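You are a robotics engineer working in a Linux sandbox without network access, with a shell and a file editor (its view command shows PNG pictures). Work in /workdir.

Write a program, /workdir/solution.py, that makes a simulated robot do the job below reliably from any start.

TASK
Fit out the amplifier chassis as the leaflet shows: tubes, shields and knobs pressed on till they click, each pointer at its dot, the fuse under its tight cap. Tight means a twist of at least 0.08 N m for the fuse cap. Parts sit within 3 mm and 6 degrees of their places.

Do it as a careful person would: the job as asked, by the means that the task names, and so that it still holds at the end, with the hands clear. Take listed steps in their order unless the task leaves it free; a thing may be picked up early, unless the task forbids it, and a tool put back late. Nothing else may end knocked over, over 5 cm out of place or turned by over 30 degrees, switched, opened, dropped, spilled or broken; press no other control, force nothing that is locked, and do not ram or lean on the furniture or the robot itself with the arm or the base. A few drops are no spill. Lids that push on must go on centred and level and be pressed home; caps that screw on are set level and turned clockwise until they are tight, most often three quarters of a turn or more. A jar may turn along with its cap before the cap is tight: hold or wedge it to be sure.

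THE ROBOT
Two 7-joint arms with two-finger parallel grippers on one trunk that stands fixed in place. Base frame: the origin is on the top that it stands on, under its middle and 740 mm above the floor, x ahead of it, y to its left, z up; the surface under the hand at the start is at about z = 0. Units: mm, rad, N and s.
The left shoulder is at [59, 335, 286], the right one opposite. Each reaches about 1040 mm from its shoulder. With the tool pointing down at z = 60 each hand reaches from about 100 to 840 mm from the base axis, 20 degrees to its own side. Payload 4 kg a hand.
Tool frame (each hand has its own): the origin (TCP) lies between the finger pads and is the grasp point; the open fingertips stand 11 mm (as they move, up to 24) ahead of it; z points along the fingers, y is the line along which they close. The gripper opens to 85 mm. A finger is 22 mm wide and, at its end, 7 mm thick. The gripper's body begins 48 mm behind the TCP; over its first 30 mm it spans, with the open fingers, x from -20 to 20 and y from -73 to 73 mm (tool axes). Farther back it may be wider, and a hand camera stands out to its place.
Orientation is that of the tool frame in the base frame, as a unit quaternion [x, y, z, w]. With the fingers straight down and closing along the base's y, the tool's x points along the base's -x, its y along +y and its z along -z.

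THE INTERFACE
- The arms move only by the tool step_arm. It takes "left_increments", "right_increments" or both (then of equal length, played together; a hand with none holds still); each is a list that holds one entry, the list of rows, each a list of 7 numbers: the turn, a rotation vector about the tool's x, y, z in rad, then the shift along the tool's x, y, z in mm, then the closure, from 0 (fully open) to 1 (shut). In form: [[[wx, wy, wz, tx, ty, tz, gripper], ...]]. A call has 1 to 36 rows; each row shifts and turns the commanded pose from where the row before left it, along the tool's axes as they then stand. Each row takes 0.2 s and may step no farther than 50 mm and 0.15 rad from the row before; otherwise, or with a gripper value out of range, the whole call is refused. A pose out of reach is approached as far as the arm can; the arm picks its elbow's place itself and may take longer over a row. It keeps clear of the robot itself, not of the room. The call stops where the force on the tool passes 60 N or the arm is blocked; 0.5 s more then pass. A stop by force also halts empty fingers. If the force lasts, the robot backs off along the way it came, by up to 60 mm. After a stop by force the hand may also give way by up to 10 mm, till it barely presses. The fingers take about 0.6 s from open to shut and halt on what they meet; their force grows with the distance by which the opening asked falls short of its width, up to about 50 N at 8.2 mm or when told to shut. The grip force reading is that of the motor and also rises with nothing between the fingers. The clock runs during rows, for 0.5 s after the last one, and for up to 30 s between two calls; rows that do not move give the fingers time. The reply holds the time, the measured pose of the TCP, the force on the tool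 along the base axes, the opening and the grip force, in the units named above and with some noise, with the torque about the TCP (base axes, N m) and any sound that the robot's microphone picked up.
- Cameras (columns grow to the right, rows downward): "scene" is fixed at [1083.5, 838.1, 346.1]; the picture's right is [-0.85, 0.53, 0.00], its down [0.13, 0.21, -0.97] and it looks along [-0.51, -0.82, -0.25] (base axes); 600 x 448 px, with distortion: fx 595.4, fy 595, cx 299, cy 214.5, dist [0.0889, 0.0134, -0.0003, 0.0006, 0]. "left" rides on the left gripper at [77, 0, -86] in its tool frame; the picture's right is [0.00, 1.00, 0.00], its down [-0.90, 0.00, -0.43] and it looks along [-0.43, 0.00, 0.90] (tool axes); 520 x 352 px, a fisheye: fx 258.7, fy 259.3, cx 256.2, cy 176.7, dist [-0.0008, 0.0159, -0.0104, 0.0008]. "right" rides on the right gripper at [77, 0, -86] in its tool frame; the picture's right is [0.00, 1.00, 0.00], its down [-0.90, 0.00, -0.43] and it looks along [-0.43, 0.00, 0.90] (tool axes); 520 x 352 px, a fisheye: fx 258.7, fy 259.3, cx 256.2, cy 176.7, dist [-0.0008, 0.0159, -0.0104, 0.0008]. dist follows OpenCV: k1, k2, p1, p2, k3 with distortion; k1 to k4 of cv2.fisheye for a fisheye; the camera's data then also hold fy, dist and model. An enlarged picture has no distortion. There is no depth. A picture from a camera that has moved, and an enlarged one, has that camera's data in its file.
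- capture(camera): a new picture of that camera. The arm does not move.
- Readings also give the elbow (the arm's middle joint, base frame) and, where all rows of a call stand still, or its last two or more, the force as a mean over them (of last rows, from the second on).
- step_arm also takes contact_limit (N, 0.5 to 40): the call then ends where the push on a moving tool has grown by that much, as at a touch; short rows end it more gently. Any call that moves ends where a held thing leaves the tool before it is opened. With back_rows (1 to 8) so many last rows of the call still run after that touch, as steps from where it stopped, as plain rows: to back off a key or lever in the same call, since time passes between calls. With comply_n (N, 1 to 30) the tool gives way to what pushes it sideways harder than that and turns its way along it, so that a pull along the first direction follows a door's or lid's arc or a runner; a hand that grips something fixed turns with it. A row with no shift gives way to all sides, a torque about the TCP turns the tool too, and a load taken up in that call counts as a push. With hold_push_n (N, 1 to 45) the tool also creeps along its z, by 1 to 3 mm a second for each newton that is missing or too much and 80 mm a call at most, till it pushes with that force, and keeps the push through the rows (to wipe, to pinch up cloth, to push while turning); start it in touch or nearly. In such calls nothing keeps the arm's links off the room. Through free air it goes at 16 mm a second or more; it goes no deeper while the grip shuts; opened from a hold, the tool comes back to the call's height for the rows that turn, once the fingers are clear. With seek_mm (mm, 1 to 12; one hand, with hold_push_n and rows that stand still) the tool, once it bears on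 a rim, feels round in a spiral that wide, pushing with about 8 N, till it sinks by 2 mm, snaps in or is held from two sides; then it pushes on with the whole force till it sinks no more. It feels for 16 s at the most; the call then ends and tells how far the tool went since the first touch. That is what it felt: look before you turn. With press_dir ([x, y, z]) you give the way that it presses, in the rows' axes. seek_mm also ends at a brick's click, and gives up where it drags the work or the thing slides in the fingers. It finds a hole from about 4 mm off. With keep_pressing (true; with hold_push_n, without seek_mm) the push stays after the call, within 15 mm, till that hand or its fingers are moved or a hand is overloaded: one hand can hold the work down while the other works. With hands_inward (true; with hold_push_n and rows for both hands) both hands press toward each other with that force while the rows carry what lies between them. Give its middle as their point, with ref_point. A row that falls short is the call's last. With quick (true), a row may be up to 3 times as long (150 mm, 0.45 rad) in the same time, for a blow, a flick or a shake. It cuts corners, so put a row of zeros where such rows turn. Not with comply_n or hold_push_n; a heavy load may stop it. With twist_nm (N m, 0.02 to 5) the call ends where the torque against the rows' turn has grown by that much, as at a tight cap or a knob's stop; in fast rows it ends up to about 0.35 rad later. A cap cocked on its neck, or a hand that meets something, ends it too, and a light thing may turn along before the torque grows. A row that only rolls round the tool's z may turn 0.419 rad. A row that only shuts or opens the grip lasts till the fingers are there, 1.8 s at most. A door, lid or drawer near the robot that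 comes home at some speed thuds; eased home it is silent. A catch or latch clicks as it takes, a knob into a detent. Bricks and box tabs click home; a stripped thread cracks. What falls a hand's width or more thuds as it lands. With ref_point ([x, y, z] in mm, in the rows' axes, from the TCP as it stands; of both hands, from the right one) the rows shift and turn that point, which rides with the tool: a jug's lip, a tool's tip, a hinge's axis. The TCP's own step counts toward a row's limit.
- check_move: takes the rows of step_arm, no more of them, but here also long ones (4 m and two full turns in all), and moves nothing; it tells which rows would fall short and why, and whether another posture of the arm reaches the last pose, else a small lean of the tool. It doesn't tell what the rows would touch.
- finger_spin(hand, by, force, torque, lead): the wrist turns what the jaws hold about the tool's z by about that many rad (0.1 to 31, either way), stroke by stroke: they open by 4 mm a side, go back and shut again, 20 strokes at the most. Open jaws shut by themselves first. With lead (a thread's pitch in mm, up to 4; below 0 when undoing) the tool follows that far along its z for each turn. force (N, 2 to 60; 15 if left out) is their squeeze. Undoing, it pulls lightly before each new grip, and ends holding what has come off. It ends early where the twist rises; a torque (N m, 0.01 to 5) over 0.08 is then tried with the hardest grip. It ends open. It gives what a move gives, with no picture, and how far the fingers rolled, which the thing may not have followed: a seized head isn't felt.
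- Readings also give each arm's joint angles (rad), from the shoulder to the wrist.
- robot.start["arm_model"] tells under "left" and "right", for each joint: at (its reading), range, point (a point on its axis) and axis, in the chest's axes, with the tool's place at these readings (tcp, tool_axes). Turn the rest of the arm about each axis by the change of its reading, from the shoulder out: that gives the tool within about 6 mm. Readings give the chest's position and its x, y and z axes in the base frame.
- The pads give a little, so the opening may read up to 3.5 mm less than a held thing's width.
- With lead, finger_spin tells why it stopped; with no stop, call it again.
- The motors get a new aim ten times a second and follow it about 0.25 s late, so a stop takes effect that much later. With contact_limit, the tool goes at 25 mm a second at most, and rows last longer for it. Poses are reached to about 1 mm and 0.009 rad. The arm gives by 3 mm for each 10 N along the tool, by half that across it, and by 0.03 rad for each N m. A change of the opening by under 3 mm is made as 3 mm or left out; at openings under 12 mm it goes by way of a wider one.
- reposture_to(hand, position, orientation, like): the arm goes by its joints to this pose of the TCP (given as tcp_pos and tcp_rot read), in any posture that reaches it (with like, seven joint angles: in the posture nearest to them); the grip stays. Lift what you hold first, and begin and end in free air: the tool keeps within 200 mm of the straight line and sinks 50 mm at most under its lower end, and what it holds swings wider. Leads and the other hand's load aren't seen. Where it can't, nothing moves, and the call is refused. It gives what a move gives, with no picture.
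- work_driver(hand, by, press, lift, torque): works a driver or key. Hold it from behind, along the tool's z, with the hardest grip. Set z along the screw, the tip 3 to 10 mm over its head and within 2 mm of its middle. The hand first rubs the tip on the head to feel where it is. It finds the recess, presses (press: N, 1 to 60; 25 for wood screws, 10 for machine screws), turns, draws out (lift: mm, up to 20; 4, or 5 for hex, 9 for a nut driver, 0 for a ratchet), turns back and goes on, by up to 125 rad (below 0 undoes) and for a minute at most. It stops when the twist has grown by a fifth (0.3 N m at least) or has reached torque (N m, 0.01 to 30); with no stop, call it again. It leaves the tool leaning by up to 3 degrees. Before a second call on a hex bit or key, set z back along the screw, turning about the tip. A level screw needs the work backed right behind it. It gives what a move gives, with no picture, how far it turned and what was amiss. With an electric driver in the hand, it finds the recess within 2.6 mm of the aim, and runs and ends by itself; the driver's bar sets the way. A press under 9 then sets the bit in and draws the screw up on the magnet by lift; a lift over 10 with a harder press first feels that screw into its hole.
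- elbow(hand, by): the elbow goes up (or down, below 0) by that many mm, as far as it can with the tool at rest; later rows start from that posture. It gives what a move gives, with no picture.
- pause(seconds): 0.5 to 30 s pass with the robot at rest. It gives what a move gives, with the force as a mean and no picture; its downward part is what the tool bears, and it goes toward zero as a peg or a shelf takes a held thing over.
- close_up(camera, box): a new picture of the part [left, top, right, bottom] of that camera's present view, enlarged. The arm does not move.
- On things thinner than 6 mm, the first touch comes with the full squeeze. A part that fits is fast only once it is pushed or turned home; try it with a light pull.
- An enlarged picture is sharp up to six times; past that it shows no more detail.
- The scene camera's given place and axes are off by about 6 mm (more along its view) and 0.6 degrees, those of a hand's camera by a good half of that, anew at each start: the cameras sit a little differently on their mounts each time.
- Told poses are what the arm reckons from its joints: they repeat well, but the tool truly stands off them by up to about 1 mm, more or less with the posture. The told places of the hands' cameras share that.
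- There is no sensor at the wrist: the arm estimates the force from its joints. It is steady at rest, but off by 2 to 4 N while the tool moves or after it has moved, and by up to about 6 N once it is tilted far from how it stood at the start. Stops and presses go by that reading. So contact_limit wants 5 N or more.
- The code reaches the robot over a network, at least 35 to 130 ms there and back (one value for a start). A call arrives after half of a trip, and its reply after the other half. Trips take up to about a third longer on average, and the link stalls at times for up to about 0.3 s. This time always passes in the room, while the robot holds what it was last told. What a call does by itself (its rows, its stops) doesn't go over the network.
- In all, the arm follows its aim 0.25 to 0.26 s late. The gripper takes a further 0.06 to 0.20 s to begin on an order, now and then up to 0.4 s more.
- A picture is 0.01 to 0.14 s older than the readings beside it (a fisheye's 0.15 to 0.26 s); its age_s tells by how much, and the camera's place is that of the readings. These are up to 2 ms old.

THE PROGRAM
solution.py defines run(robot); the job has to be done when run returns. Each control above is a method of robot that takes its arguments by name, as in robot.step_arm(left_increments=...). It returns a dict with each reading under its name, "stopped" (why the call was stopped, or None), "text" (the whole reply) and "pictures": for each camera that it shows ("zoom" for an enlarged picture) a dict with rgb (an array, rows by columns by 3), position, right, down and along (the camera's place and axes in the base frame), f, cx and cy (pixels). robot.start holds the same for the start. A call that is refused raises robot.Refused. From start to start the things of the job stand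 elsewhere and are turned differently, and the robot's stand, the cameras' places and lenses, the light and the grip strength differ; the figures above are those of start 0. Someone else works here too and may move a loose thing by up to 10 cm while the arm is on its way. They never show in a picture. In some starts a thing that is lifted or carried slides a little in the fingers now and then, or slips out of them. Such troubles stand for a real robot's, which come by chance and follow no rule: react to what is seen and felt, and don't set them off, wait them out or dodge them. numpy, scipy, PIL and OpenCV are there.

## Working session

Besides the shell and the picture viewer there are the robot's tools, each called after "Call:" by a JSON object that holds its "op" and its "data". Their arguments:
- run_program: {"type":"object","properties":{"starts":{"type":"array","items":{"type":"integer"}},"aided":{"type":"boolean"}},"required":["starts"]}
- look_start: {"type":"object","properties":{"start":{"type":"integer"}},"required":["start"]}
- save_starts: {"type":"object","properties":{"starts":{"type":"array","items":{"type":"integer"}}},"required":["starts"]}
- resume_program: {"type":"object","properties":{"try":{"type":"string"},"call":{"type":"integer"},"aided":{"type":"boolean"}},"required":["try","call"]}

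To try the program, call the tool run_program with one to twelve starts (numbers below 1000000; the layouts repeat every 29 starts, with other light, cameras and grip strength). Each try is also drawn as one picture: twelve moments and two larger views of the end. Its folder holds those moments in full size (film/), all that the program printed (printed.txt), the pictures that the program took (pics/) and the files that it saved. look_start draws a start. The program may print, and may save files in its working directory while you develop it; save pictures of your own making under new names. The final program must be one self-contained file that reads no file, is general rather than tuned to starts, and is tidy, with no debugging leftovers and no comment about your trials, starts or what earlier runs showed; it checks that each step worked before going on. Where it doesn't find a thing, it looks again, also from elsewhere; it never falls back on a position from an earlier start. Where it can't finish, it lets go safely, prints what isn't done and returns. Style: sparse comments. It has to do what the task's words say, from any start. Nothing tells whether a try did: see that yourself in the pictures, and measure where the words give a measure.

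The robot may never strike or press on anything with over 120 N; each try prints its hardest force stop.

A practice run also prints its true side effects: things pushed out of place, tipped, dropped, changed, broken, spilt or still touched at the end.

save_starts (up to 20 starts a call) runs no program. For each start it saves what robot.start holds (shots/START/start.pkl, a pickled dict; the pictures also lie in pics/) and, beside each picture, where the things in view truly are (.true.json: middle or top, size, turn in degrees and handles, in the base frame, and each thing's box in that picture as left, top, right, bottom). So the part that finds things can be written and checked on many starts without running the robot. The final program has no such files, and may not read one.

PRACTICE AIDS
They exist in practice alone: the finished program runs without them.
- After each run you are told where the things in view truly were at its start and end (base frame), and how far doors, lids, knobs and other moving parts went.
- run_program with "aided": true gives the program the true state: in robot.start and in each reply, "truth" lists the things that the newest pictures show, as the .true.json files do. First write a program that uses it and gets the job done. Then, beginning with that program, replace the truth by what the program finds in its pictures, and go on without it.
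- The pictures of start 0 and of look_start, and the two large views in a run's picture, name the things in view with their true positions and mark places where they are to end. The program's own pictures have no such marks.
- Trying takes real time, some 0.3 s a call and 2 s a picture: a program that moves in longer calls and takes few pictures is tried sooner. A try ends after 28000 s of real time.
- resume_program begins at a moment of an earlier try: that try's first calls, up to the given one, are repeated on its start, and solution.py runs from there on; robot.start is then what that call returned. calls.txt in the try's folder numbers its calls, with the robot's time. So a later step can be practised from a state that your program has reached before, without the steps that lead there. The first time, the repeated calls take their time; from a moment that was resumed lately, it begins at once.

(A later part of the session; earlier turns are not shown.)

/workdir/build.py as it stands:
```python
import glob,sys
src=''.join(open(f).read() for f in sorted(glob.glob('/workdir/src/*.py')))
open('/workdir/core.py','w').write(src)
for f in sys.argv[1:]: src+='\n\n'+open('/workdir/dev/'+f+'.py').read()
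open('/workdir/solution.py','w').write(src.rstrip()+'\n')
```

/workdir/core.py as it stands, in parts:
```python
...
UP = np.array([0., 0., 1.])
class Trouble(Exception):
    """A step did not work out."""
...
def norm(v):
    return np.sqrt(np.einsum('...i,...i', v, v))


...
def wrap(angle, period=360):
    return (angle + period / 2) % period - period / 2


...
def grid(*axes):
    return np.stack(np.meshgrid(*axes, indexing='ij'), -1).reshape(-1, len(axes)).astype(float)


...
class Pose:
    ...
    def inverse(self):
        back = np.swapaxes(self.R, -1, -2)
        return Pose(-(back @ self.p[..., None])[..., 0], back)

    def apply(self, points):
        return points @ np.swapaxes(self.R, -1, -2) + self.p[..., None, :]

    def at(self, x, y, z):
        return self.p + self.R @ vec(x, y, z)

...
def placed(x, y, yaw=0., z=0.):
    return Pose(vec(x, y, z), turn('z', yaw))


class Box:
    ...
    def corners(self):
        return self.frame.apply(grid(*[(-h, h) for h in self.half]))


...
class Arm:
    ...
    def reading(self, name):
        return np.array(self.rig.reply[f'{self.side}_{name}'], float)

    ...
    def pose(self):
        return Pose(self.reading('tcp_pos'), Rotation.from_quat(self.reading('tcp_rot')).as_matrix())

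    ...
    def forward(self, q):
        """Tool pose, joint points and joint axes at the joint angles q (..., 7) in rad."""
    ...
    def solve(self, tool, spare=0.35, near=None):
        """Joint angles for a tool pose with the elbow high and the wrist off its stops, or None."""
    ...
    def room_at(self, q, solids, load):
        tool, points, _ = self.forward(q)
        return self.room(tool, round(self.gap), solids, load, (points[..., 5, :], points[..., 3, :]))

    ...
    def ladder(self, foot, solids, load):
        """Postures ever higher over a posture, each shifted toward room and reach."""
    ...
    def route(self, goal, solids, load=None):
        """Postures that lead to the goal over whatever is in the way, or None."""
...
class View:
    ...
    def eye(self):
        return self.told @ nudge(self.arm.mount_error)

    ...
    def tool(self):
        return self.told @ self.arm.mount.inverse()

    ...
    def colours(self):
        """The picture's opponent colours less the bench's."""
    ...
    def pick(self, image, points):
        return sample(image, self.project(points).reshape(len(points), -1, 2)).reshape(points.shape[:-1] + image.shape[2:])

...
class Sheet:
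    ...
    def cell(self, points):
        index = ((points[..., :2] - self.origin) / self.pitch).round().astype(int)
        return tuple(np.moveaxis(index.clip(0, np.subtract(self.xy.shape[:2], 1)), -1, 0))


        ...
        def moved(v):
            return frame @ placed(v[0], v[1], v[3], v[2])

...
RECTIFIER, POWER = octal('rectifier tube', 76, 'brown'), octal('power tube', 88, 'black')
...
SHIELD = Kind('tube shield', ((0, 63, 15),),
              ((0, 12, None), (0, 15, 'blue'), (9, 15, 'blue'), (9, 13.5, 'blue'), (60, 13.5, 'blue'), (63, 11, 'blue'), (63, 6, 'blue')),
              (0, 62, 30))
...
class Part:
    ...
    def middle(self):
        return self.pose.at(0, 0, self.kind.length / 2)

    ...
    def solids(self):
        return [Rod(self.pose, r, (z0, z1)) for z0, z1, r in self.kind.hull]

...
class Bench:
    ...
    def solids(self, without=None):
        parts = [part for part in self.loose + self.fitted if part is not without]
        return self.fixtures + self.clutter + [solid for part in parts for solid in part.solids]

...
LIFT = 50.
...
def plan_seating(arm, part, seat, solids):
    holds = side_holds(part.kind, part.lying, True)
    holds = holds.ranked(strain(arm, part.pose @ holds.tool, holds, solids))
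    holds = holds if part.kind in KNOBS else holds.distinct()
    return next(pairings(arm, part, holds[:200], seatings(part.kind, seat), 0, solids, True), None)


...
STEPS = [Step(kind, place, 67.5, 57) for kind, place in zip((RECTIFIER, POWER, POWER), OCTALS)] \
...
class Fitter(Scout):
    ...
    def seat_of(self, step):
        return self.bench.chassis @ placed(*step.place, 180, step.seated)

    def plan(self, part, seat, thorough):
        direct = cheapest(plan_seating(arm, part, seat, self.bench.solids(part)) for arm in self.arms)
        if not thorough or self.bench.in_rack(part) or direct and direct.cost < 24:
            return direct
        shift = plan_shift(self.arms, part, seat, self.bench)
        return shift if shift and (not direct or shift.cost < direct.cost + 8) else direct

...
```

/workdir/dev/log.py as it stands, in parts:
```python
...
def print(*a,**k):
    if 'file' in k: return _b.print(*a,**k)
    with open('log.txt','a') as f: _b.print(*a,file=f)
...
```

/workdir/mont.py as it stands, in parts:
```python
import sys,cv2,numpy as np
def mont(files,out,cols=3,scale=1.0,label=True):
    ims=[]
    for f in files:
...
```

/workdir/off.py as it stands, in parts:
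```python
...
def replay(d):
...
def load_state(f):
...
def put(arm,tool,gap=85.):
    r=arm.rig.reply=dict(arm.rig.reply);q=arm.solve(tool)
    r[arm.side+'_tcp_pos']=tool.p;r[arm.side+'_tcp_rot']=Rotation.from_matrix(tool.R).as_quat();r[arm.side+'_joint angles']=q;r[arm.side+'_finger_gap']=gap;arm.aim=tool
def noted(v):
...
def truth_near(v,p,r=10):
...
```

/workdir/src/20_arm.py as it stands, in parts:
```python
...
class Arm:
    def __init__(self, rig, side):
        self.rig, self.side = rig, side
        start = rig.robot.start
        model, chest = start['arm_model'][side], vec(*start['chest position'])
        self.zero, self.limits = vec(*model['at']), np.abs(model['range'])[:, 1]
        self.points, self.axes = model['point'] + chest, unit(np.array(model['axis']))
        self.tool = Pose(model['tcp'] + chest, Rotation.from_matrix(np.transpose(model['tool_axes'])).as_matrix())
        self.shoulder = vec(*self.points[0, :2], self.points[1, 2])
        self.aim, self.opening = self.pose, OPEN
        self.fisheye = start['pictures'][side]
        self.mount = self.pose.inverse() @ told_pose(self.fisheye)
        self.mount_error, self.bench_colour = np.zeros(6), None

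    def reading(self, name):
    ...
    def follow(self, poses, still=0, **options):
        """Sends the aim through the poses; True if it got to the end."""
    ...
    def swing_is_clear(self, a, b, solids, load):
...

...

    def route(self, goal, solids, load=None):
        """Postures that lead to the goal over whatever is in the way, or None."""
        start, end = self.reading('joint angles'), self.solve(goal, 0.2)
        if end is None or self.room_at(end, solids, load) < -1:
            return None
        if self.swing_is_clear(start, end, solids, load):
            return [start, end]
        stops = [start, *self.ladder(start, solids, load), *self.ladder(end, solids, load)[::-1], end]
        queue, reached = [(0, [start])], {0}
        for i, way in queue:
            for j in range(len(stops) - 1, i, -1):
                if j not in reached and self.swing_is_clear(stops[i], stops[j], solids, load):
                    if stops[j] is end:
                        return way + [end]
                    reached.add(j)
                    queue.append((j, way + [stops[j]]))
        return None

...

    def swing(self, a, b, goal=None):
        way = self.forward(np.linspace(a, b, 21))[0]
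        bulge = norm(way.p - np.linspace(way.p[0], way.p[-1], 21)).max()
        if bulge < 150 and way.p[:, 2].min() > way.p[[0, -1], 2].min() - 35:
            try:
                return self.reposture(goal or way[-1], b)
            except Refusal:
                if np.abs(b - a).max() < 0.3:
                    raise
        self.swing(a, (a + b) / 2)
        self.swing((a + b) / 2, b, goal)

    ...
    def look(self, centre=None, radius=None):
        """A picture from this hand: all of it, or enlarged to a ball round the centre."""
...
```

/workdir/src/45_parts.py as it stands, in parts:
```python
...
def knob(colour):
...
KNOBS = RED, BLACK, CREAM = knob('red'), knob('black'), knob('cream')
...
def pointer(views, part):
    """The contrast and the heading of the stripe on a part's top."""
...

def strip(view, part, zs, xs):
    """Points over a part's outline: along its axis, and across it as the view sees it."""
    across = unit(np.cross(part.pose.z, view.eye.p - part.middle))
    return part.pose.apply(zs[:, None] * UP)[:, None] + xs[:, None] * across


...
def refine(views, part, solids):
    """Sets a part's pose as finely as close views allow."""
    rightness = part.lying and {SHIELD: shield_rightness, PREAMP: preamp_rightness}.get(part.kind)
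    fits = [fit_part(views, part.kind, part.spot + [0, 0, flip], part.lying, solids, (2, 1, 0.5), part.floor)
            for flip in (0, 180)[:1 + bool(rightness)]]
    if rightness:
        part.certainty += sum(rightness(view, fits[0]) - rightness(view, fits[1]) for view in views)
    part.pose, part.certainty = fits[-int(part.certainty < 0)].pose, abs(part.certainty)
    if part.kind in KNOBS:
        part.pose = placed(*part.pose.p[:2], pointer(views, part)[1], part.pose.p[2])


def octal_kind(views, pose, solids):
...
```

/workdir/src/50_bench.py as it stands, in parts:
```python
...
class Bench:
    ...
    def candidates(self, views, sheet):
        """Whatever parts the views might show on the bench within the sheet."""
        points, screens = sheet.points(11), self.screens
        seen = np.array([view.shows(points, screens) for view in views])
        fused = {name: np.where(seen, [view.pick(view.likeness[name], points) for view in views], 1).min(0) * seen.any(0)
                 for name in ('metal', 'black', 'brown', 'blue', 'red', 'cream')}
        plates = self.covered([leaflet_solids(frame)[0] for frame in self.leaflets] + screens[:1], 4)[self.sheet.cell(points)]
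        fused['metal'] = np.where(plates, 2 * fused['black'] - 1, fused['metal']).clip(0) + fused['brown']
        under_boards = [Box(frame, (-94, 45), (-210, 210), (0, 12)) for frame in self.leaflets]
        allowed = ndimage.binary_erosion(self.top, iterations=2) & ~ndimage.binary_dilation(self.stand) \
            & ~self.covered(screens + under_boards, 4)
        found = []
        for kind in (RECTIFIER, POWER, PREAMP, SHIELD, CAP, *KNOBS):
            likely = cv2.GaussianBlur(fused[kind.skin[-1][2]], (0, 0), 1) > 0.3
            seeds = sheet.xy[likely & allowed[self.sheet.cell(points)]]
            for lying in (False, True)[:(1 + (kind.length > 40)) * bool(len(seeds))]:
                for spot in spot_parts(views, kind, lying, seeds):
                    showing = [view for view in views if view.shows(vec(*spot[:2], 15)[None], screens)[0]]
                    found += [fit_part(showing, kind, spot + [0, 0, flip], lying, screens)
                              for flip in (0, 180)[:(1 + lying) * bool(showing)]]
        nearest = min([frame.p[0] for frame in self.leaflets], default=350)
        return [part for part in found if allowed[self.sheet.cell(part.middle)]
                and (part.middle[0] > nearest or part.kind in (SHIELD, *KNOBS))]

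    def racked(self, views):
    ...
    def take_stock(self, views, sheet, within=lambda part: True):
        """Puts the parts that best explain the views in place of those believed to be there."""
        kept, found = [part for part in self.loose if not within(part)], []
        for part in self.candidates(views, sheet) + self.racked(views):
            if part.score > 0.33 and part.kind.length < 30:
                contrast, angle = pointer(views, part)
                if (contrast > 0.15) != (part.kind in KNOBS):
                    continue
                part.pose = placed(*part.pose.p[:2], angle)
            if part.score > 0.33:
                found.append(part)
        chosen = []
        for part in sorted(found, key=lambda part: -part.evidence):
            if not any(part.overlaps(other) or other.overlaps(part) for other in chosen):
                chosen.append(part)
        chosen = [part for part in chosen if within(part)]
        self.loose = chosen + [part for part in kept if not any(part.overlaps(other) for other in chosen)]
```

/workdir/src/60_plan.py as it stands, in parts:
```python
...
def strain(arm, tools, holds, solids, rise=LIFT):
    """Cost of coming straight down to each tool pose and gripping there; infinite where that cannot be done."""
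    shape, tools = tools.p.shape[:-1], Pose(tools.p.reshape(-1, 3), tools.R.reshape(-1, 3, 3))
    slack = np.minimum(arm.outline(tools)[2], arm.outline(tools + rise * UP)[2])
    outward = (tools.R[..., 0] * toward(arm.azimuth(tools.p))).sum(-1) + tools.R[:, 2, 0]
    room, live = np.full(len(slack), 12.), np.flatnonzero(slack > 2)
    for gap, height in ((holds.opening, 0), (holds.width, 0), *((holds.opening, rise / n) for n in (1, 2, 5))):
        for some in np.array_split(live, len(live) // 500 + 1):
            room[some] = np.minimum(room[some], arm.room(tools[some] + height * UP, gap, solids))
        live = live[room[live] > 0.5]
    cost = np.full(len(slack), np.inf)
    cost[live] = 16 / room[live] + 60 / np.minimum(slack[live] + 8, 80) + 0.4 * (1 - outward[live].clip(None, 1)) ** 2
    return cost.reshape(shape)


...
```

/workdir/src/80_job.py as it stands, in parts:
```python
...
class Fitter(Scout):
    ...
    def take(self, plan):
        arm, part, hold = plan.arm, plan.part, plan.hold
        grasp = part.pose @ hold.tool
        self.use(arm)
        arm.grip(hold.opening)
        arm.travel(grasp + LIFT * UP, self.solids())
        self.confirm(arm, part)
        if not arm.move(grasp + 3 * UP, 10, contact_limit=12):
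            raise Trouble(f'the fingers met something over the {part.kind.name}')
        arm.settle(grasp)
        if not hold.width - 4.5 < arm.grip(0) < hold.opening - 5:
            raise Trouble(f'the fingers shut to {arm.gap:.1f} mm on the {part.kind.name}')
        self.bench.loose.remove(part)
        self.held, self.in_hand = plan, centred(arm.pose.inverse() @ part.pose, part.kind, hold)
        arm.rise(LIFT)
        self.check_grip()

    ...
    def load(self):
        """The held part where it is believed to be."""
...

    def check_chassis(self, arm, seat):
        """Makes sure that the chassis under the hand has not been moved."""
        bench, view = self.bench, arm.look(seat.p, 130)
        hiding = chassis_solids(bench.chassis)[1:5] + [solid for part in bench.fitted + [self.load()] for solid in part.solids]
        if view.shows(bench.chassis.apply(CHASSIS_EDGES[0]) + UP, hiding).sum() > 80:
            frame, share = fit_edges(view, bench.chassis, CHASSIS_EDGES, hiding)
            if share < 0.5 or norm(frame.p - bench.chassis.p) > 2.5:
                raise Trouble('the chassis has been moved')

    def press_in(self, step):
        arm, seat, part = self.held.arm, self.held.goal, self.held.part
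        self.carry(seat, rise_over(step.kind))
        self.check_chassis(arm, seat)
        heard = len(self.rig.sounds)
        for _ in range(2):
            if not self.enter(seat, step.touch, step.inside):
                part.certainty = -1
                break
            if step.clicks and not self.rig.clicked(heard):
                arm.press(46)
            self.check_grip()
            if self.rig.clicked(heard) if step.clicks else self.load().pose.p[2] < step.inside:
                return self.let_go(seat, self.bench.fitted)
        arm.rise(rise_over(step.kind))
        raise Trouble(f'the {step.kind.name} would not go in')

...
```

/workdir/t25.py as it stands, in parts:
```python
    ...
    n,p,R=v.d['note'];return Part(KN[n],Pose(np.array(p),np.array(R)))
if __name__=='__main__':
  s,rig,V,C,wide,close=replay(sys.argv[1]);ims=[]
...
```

View /workdir/v/m.png

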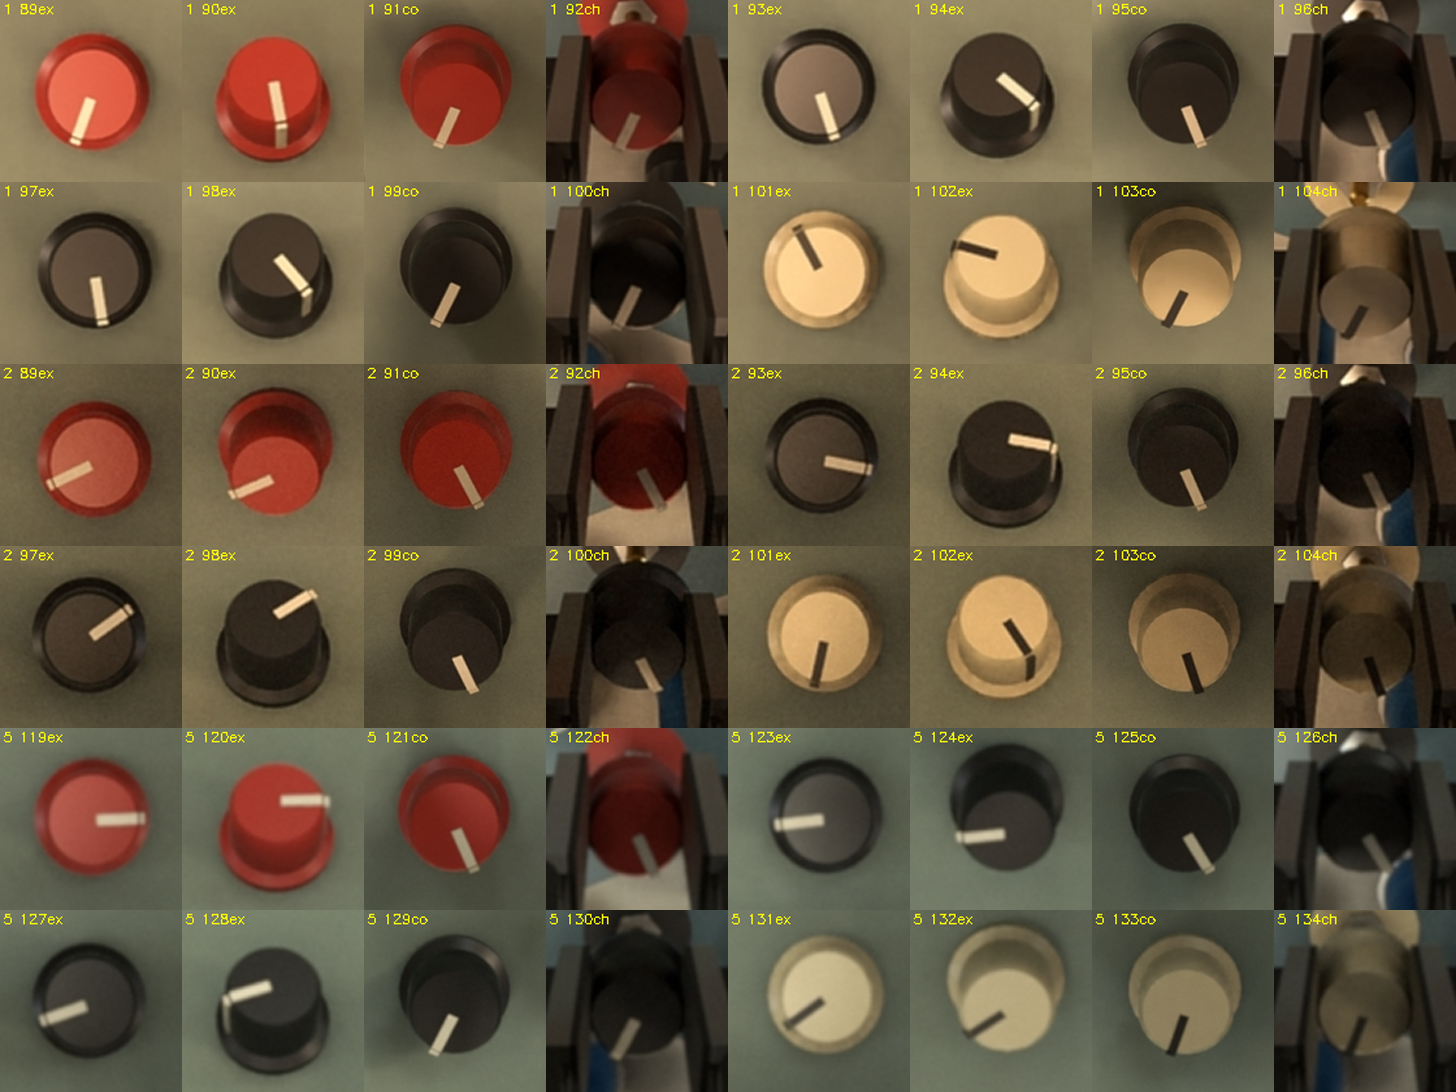

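```bash
cd /workdir && export OMP_NUM_THREADS=1 OPENBLAS_NUM_THREADS=1 && python3 - <<'E'
def sub(f,a,b):
    s=open(f).read();assert a in s,(f,a);open(f,'w').write(s.replace(a,b,1))
P='src/45_parts.py'
sub(P,'def strip(view','''def pointer_turn(views, knob):
    """By how much the stripe on a knob runs off the way that its pose says; 0 if no view shows it clearly."""
    rs, xs, turns = np.arange(3.2, 9, 0.25), np.arange(-4.5, 4.51, 0.1), []
    points = knob.pose.apply(grid(rs, xs, [knob.kind.length])).reshape(len(rs), len(xs), 3)
    for view in views:
        light = view.pick(view.colours[..., 0], points) * (-1 if knob.kind is CREAM else 1)
        light -= np.median(light, 1)[:, None]
        weights = np.maximum(light - 0.4 * light.max(1)[:, None], 1e-9)
        middles = weights @ xs / weights.sum(1)
        line = np.polyfit(rs, middles, 1)
        if light.max(1).min() > 0.15 and np.std(middles - np.polyval(line, rs)) < 0.1:
            turns.append(np.degrees(np.arctan(line[0])))
    return np.mean(turns) if turns else 0.


def strip(view''')
sub(P,'''        part.pose = placed(*part.pose.p[:2], pointer(views, part)[1], part.pose.p[2])
''','''        part.pose = placed(*part.pose.p[:2], pointer(views, part)[1], part.pose.p[2])
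        part.pose = part.pose @ placed(0, 0, pointer_turn(views, part))
''')
E
python3 build.py hooks log; cat > t38.py <<'E'
from off import *
import sys
for d in sys.argv[1:]:
    s,rig,V,C,wide,close=replay(d);o=[]
    for i,v in enumerate(V):
        p=noted(v)
        if not p or p.kind not in KNOBS: continue
        t=truth_near(v,p)
        if not t: continue
        a=pointer_turn([v],p);o.append(f"{v.d['tag'][:2]}:{wrap(t['yaw']+90-p.pose.yaw):.0f}>{wrap(t['yaw']+90-p.pose.yaw-a):.1f}"+'?'*int(a==0))
    print(s,*o)
E
python3 t38.py runs/028_start{0,1,2,5}
```

```text
0 ex:2>-0.3 ex:2>-0.1 co:2>-0.3 ch:2>2.0? ex:5>1.2 ex:5>3.3 co:1>1.4 ch:1>1.0? ex:10>0.7 ex:10>-0.2 co:6>0.1 ex:2>1.3 ex:2>1.2 co:-2>0.8 ch:-1>0.5 ex:-11>-0.3 ex:-11>0.3 co:1>0.5 ch:0>0.5
1 ex:0>-0.1 ex:0>-0.2 co:0>0.0 ch:1>0.6? ex:2>-0.2 ex:2>-0.0 co:-2>-0.1 ch:-1>-1.4? ex:-3>0.2 ex:-3>0.1 co:-3>0.3 ch:-2>-1.6? ex:-5>0.4 ex:-5>0.3 co:-1>0.9 ch:0>0.6
2 ex:-6>1.0 ex:-6>0.4 co:6>0.4 ch:5>4.8? ex:4>-0.4 ex:4>-0.7 co:0>0.1 ch:0>0.5? ex:-7>-0.1 ex:-7>-0.2 co:1>0.1 ch:1>0.6? ex:-5>0.1 ex:-5>0.1 co:-5>-0.4 ch:-5>-0.1
5 ex:5>-0.1 ex:5>1.0 co:1>0.3 ch:1>1.2? ex:8>1.0 ex:8>1.4 co:8>0.5 ch:8>7.5? ex:-11>0.2 ex:-11>0.2 co:-3>0.0 ch:-2>0.2 ex:8>-0.7 ex:8>8.0? co:4>-0.3 ch:3>3.4?
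```

```bash
cd /workdir && export OMP_NUM_THREADS=1 OPENBLAS_NUM_THREADS=1 && sed -i 's/rs, xs, turns = np.arange(3.2, 9, 0.25), np.arange(-4.5, 4.51, 0.1), \[\]/rs, xs, turns = np.arange(3, 7.6, 0.25), np.arange(-3.5, 3.51, 0.1), []/; s/light -= np.median(light, 1)\[:, None\]/light -= np.percentile(light, 30, 1)[:, None]/' src/45_parts.py && python3 build.py hooks log && python3 t38.py runs/028_start{0,1,2,5}; cat > t39.py <<'E'
from off import *
import sys
ims=[]
for d in sys.argv[1:]:
    s,rig,V,C,wide,close=replay(d);o=[]
    for i,v in enumerate(V):
        p=noted(v)
        if not p or p.kind not in KNOBS or v.d['tag'][:2]!='ch': continue
        g=np.arange(-14,14,.2);P=p.pose.apply(grid(g,g,[19])).reshape(len(g),len(g),3)
        im=(v.pick(v.image,P)[...,::-1]*1.8).clip(0,255).astype('u1').copy();cv2.circle(im,(70,70),1,(0,255,0));ims.append(im)
mont(ims,'v/m.png',8,1)
E
python3 t39.py runs/028_start{0,1,2,5}
```

```text
0 ex:2>-0.3 ex:2>-0.2 co:2>-0.3 ch:2>0.9 ex:5>0.7 ex:5>1.1 co:1>0.9 ch:1>1.4 ex:10>0.2 ex:10>-0.3 co:6>-0.1 ex:2>1.1 ex:2>0.6 co:-2>1.0 ch:-1>0.9 ex:-11>-0.5 ex:-11>0.4 co:1>0.5 ch:0>1.4
1 ex:0>0.0 ex:0>-0.3 co:0>-0.2 ch:1>1.3 ex:2>-0.3 ex:2>-0.4 co:-2>-0.2 ch:-1>-0.3 ex:-3>0.2 ex:-3>-0.1 co:-3>0.4 ch:-2>1.0 ex:-5>0.2 ex:-5>0.3 co:-1>0.1 ch:0>1.0
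2 ex:-6>1.0 ex:-6>0.8 co:6>0.7 ch:5>0.2 ex:4>-0.6 ex:4>-0.5 co:0>-0.2 ch:0>0.5? ex:-7>-0.0 ex:-7>-0.5 co:1>0.2 ch:1>0.6? ex:-5>0.1 ex:-5>0.2 co:-5>-0.5 ch:-5>0.8
5 ex:5>0.4 ex:5>0.8 co:1>0.2 ch:1>0.6 ex:8>0.6 ex:8>0.5 co:8>0.6 ch:8>7.5? ex:-11>0.3 ex:-11>0.3 co:-3>-0.1 ch:-2>-0.4 ex:8>-0.7 ex:8>-0.7 co:4>-0.5 ch:3>-0.0
```

View /workdir/v/m.png

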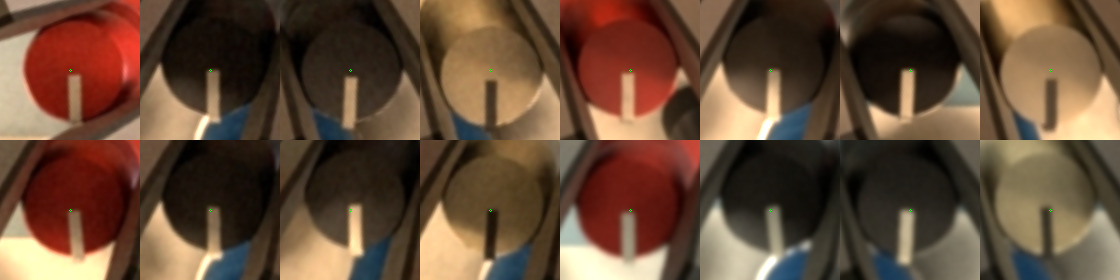

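```bash
cd /workdir && export OMP_NUM_THREADS=1 OPENBLAS_NUM_THREADS=1 && cat > mapb.py <<'E'
from off import *
def draw_map(b,extra=(),k=.8):
    y0=b.chassis.p[1]+640;W,H=int(1400*k),int(800*k);im=np.full((H,W,3),255,'u1')
    px=lambda p:(int((y0-p[1])*k),int((1000-p[0])*k))
    xy=b.sheet.xy
    for m,c in((b.top,(215,235,215)),(b.clutter[0].away<1,(170,170,250))):
        for p in xy[m]: cv2.circle(im,px(p),2,c,-1)
    for s in b.fixtures:
        C=cv2.convexHull(np.array([px(c) for c in s.corners()]));cv2.polylines(im,[C],True,(90,90,90),1)
    for p in b.loose+b.fitted:
        col=(200,80,0) if p.kind is SHIELD else (0,0,0)
        cv2.line(im,px(p.pose.p),px(p.pose.at(0,0,p.kind.length)),col,int(p.kind.radius*k*1.2));cv2.circle(im,px(p.pose.p),2,(0,255,255),-1)
    for p,c in extra: cv2.circle(im,px(p),2,c,-1)
    for x in range(300,1000,100): cv2.putText(im,str(x),(2,px((x,0))[1]),0,.35,0)
    for y in range(-700,1200,100): cv2.putText(im,str(y),(px((0,y))[0]-10,10),0,.35,0)
    return im
if __name__=='__main__':
    import sys
    mont([draw_map(load_state(f).bench) for f in sys.argv[1:]],'v/m.png',1,1)
E
python3 mapb.py runs/028_start4/s0122.pkl
```

```text
(no output)
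```

View /workdir/v/m.png

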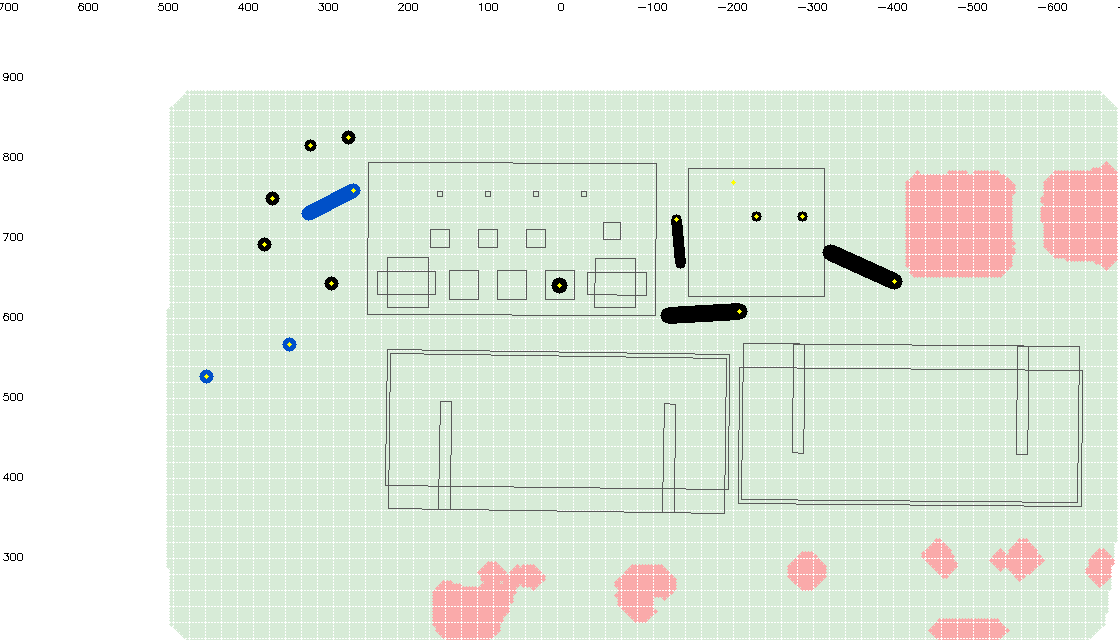

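```bash
cd /workdir && export OMP_NUM_THREADS=1 OPENBLAS_NUM_THREADS=1 && cat > t40.py <<'E'
from off import *
import time
F=load_state('runs/028_start4/s0122.pkl');b=F.bench;step=STEPS[1];seat=F.seat_of(step)
for p in [p for p in b.loose if p.kind is POWER]:
    t=time.time();pl=F.plan(p,seat,True);print(p.middle,pl.arm.side,pl.seats,pl.goal.p,round(pl.cost),time.time()-t,[q and round(q.cost) for q in[plan_seating(a,p,seat,b.solids(p)) for a in F.arms]])
    a=pl.arm;sol=b.solids(p);put(a,p.pose@pl.hold.tool+LIFT*UP,pl.hold.width);load=Part(p.kind,pl.hold.tool.inverse()).balls
    g=pl.goal@pl.hold.tool+LIFT*UP;e=a.solve(g,.2);s=a.reading('joint angles')
    t=time.time();r=a.route(g,sol,load);print(' route',r and len(r),time.time()-t,'start',s,'end',e,a.room_at(e,sol,load))
    for n,q in(('s',s),('e',e)): print('  ',n,[(a.forward(x)[0].p.round().tolist(),round(float(a.room_at(x,sol,load)))) for x in a.ladder(q,sol,load)])
    for x in F.arms:
        q=plan_seating(x,Part(p.kind,pl.goal),seat,sol);print('  then',x.side,q and (round(q.cost),x.solve(q.part.pose@q.hold.tool),x.solve(q.goal@q.hold.tool)))
E
python3 t40.py
```

```text
[ 666.   -368.34   16.5 ] right False [481.32 337.85  18.04] 23 2.156801462173462 [None, None]
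 route None 0.12064576148986816 start [ 0.08  1.02  0.    0.97  0.27  1.3  -2.15] end [ 1.13  1.14  0.01  0.7   0.23  1.1  -0.87] 20.0
   s [([672.0, -357.0, 101.0], 20), ([672.0, -357.0, 131.0], 20), ([672.0, -357.0, 171.0], 20), ([672.0, -357.0, 221.0], 20), ([651.0, -345.0, 281.0], 20), ([596.0, -314.0, 351.0], 20)]
   e [([436.0, 321.0, 101.0], 20), ([436.0, 321.0, 131.0], 20), ([436.0, 321.0, 171.0], 20), ([458.0, 282.0, 221.0], 20), ([485.0, 235.0, 281.0], 20), ([471.0, 211.0, 351.0], 20), ([471.0, 139.0, 431.0], 20)]
  then left None
  then right (11, array([ 1.37,  1.21,  0.  ,  1.35,  1.74,  0.87, -2.48]), array([ 0.39,  0.97,  0.  ,  1.06, -0.6 ,  0.98, -1.65]))
[ 608.   -170.34   16.5 ] left False [809.69 390.55  18.04] 33 1.9038665294647217 [None, None]
 route None 0.10317468643188477 start [0.77 1.06 0.01 0.86 0.14 1.06 0.69] end [-0.1   1.    0.01  0.99  0.14  0.98  0.73] 20.0
   s [([618.0, -127.0, 102.0], 12), ([642.0, -140.0, 132.0], 20), ([628.0, -133.0, 172.0], 20), ([608.0, -133.0, 222.0], 20), ([587.0, -120.0, 282.0], 20), ([524.0, -121.0, 352.0], 20), ([488.0, -58.0, 432.0], 20)]
   e [([747.0, 438.0, 102.0], 20), ([747.0, 438.0, 132.0], 20), ([747.0, 438.0, 172.0], 20), ([747.0, 438.0, 222.0], 20), ([747.0, 438.0, 282.0], 20), ([693.0, 470.0, 352.0], 20), ([630.0, 506.0, 432.0], 20)]
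  then left (10, array([-0.48,  1.17,  0.  ,  1.34, -1.5 ,  0.89,  2.37]), array([ 0.13,  1.05,  0.  ,  0.93, -0.61,  1.36, -1.15]))
  then right None
```

```bash
cd /workdir && export OMP_NUM_THREADS=1 OPENBLAS_NUM_THREADS=1 && python3 - <<'E'
def sub(f,a,b):
    s=open(f).read();assert a in s,(f,a);open(f,'w').write(s.replace(a,b,1))
A='src/20_arm.py'
s=open(A).read();a=s.index('    def route(self');b=s.index('    def swing(self')
s=s[:a]+'''    def link(self, stops, solids, load):
        """Few clear swings from the first of the postures to the last by way of the others, or None."""
        ways, unreached = [stops[:1]], stops[1:]
        for way in ways:
            for index in reversed(range(len(unreached))):
                if self.swing_is_clear(way[-1], unreached[index], solids, load):
                    ways.append(way + [unreached.pop(index)])
                    if ways[-1][-1] is stops[-1]:
                        return ways[-1]
        return None

    def route(self, goal, solids, load=None, detours=0):
        """Postures that lead to the goal over whatever is in the way, or None."""
        start, end = self.reading('joint angles'), self.solve(goal, 0.2)
        if end is None or self.room_at(end, solids, load) < -1:
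            return None
        if self.swing_is_clear(start, end, solids, load):
            return [start, end]
        up, down = ([q, *self.ladder(q, solids, load)] for q in (start, end))
        for rungs in (up, down):
            rungs += [rungs[-1] - raised * np.eye(7)[1] for raised in (0.15, 0.35)]
        way, stops, chance = self.link(up + down[::-1], solids, load), np.array(up + down), np.random.default_rng(0)
        for spread in (0.08, 0.16, 0.3)[:detours]:
            if not way:
                others = chance.choice(stops, 120) + spread * chance.normal(size=(120, 7)) * [1, 1, 0.3, 1, 1, 1, 1]
                usable = (np.abs(others) < self.limits - 0.15).all(1) & (np.abs(others[:, [3, 5]]) > 0.25).all(1)
                way = self.link(up + [*others[usable & (self.room_at(others, solids, load) > 4)][:50]] + down[::-1], solids, load)
        return way

    def travel(self, goal, solids, load=None, route=None):
        route = route or self.route(goal, solids, load, 3)
        if not route:
            self.shunned.append(goal)
            raise Trouble('no free way for the arm')
        for leg in zip(route, route[1:]):
            self.swing(*leg, goal if leg[1] is route[-1] else None)
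        self.follow([], still=1)

'''+s[b:]
open(A,'w').write(s)
sub(A,"        self.mount_error, self.bench_colour = np.zeros(6), None\n","        self.mount_error, self.bench_colour, self.shunned = np.zeros(6), None, []\n")
P='src/60_plan.py'
sub(P,'''    return cost.reshape(shape)''','''    for tool in arm.shunned:
        cost += 25 * ((norm(tools.p - tool.p)  < 80) & ((tools.R * tool.R).sum((1, 2)) > 2.85))
    return cost.reshape(shape)'''.replace('p)  <','p) <'))
J='src/80_job.py'
sub(J,'''            raise Trouble(f'the fingers met something over the {part.kind.name}')''','''            arm.shunned.append(grasp)
            raise Trouble(f'the fingers met something over the {part.kind.name}')''')
sub(J,'''                raise Trouble('the chassis has been moved')
''','''                raise Trouble('the chassis has been moved')
''')
sub(J,'''    def check_chassis(self, arm, seat):
        """Makes sure that the chassis under the hand has not been moved."""
        bench, view = self.bench, arm.look(seat.p, 130)
''','''    def check_chassis(self, view):
        """Makes sure that the chassis under the hand has not been moved."""
        bench = self.bench
''')
sub(J,'''        self.check_chassis(arm, seat)
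''','''        view = arm.look(seat.p, 130)
        self.check_chassis(view)
        if step.kind in KNOBS:
            self.in_hand = self.in_hand @ placed(0, 0, pointer_turn([view], self.load()))
''')
B='src/50_bench.py'
sub(B,'''        nearest = min([frame.p[0] for frame in self.leaflets], default=350)
        return [part for part in found if allowed[self.sheet.cell(part.middle)]
                and (part.middle[0] > nearest or part.kind in (SHIELD, *KNOBS))]
''','''        return [part for part in found if allowed[self.sheet.cell(part.middle)]]
''')
sub(B,'''            if part.score > 0.33:
                found.append(part)
''','''            if part.score > (0.33 if part.middle[0] > nearest or part.kind in (SHIELD, *KNOBS) else 0.45):
                found.append(part)
''')
sub(B,'''        kept, found = [part for part in self.loose if not within(part)], []
''','''        kept, found = [part for part in self.loose if not within(part)], []
        nearest = min([frame.p[0] for frame in self.leaflets], default=350)
''')
E
python3 build.py hooks log; sed -i 's/r=a.route(g,sol,load)/r=a.route(g,sol,load,3)/' t40.py; python3 t40.py | grep route; cat t20.py
```

```text
 route 4 0.26360201835632324 start [ 0.08  1.02  0.    0.97  0.27  1.3  -2.15] end [ 1.13  1.14  0.01  0.7   0.23  1.1  -0.87] 20.0
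 route 3 0.40418457984924316 start [0.77 1.06 0.01 0.86 0.14 1.06 0.69] end [-0.1   1.    0.01  0.99  0.14  0.98  0.73] 20.0
from off import *
import sys,time
for d in sys.argv[1:]:
    s,rig,V,C,wide,close=replay(d);t=time.time()
    B=Bench(C);B.find_leaflets(wide);B.find_rack(close);t1=time.time()
    B.take_stock(close,Sheet((320,900),C.p[1]+vec(-600,560),4));B.find_clutter(wide+close)
    T=true_parts(s%29);out=[];hit=set()
    for c in B.loose:
        i=min(range(len(T)),key=lambda i:norm(T[i][1]-c.middle));t=T[i];ok=t[0] is c.kind and t[2]==c.lying and norm(t[1]-c.middle)<7
        if ok: hit.add(i)
        else: out.append(f'FALSE {c.kind.name[:6]}{"L" if c.lying else "S"} {c.score:.2f} {c.middle.round()}')
    out+=[f'MISS {t[0].name[:6]}{t[1]}' for i,t in enumerate(T) if i not in hit]
    print(s,len(B.leaflets),round(time.time()-t1,1),*out)
    im=np.dstack([(B.clutter[0].away<1)*255,B.bare*90,B.covered(B.solids()[:len(B.fixtures)]+[x for p in B.loose for x in p.solids],0)*200]).astype(np.uint8)
    im[B.sheet.cell(B.free_places(Part(POWER,placed(0,0)),True).at(0,0,44))]=255
    cv2.imwrite(f'v/map{s}.png',im[::-1,::-1])
```

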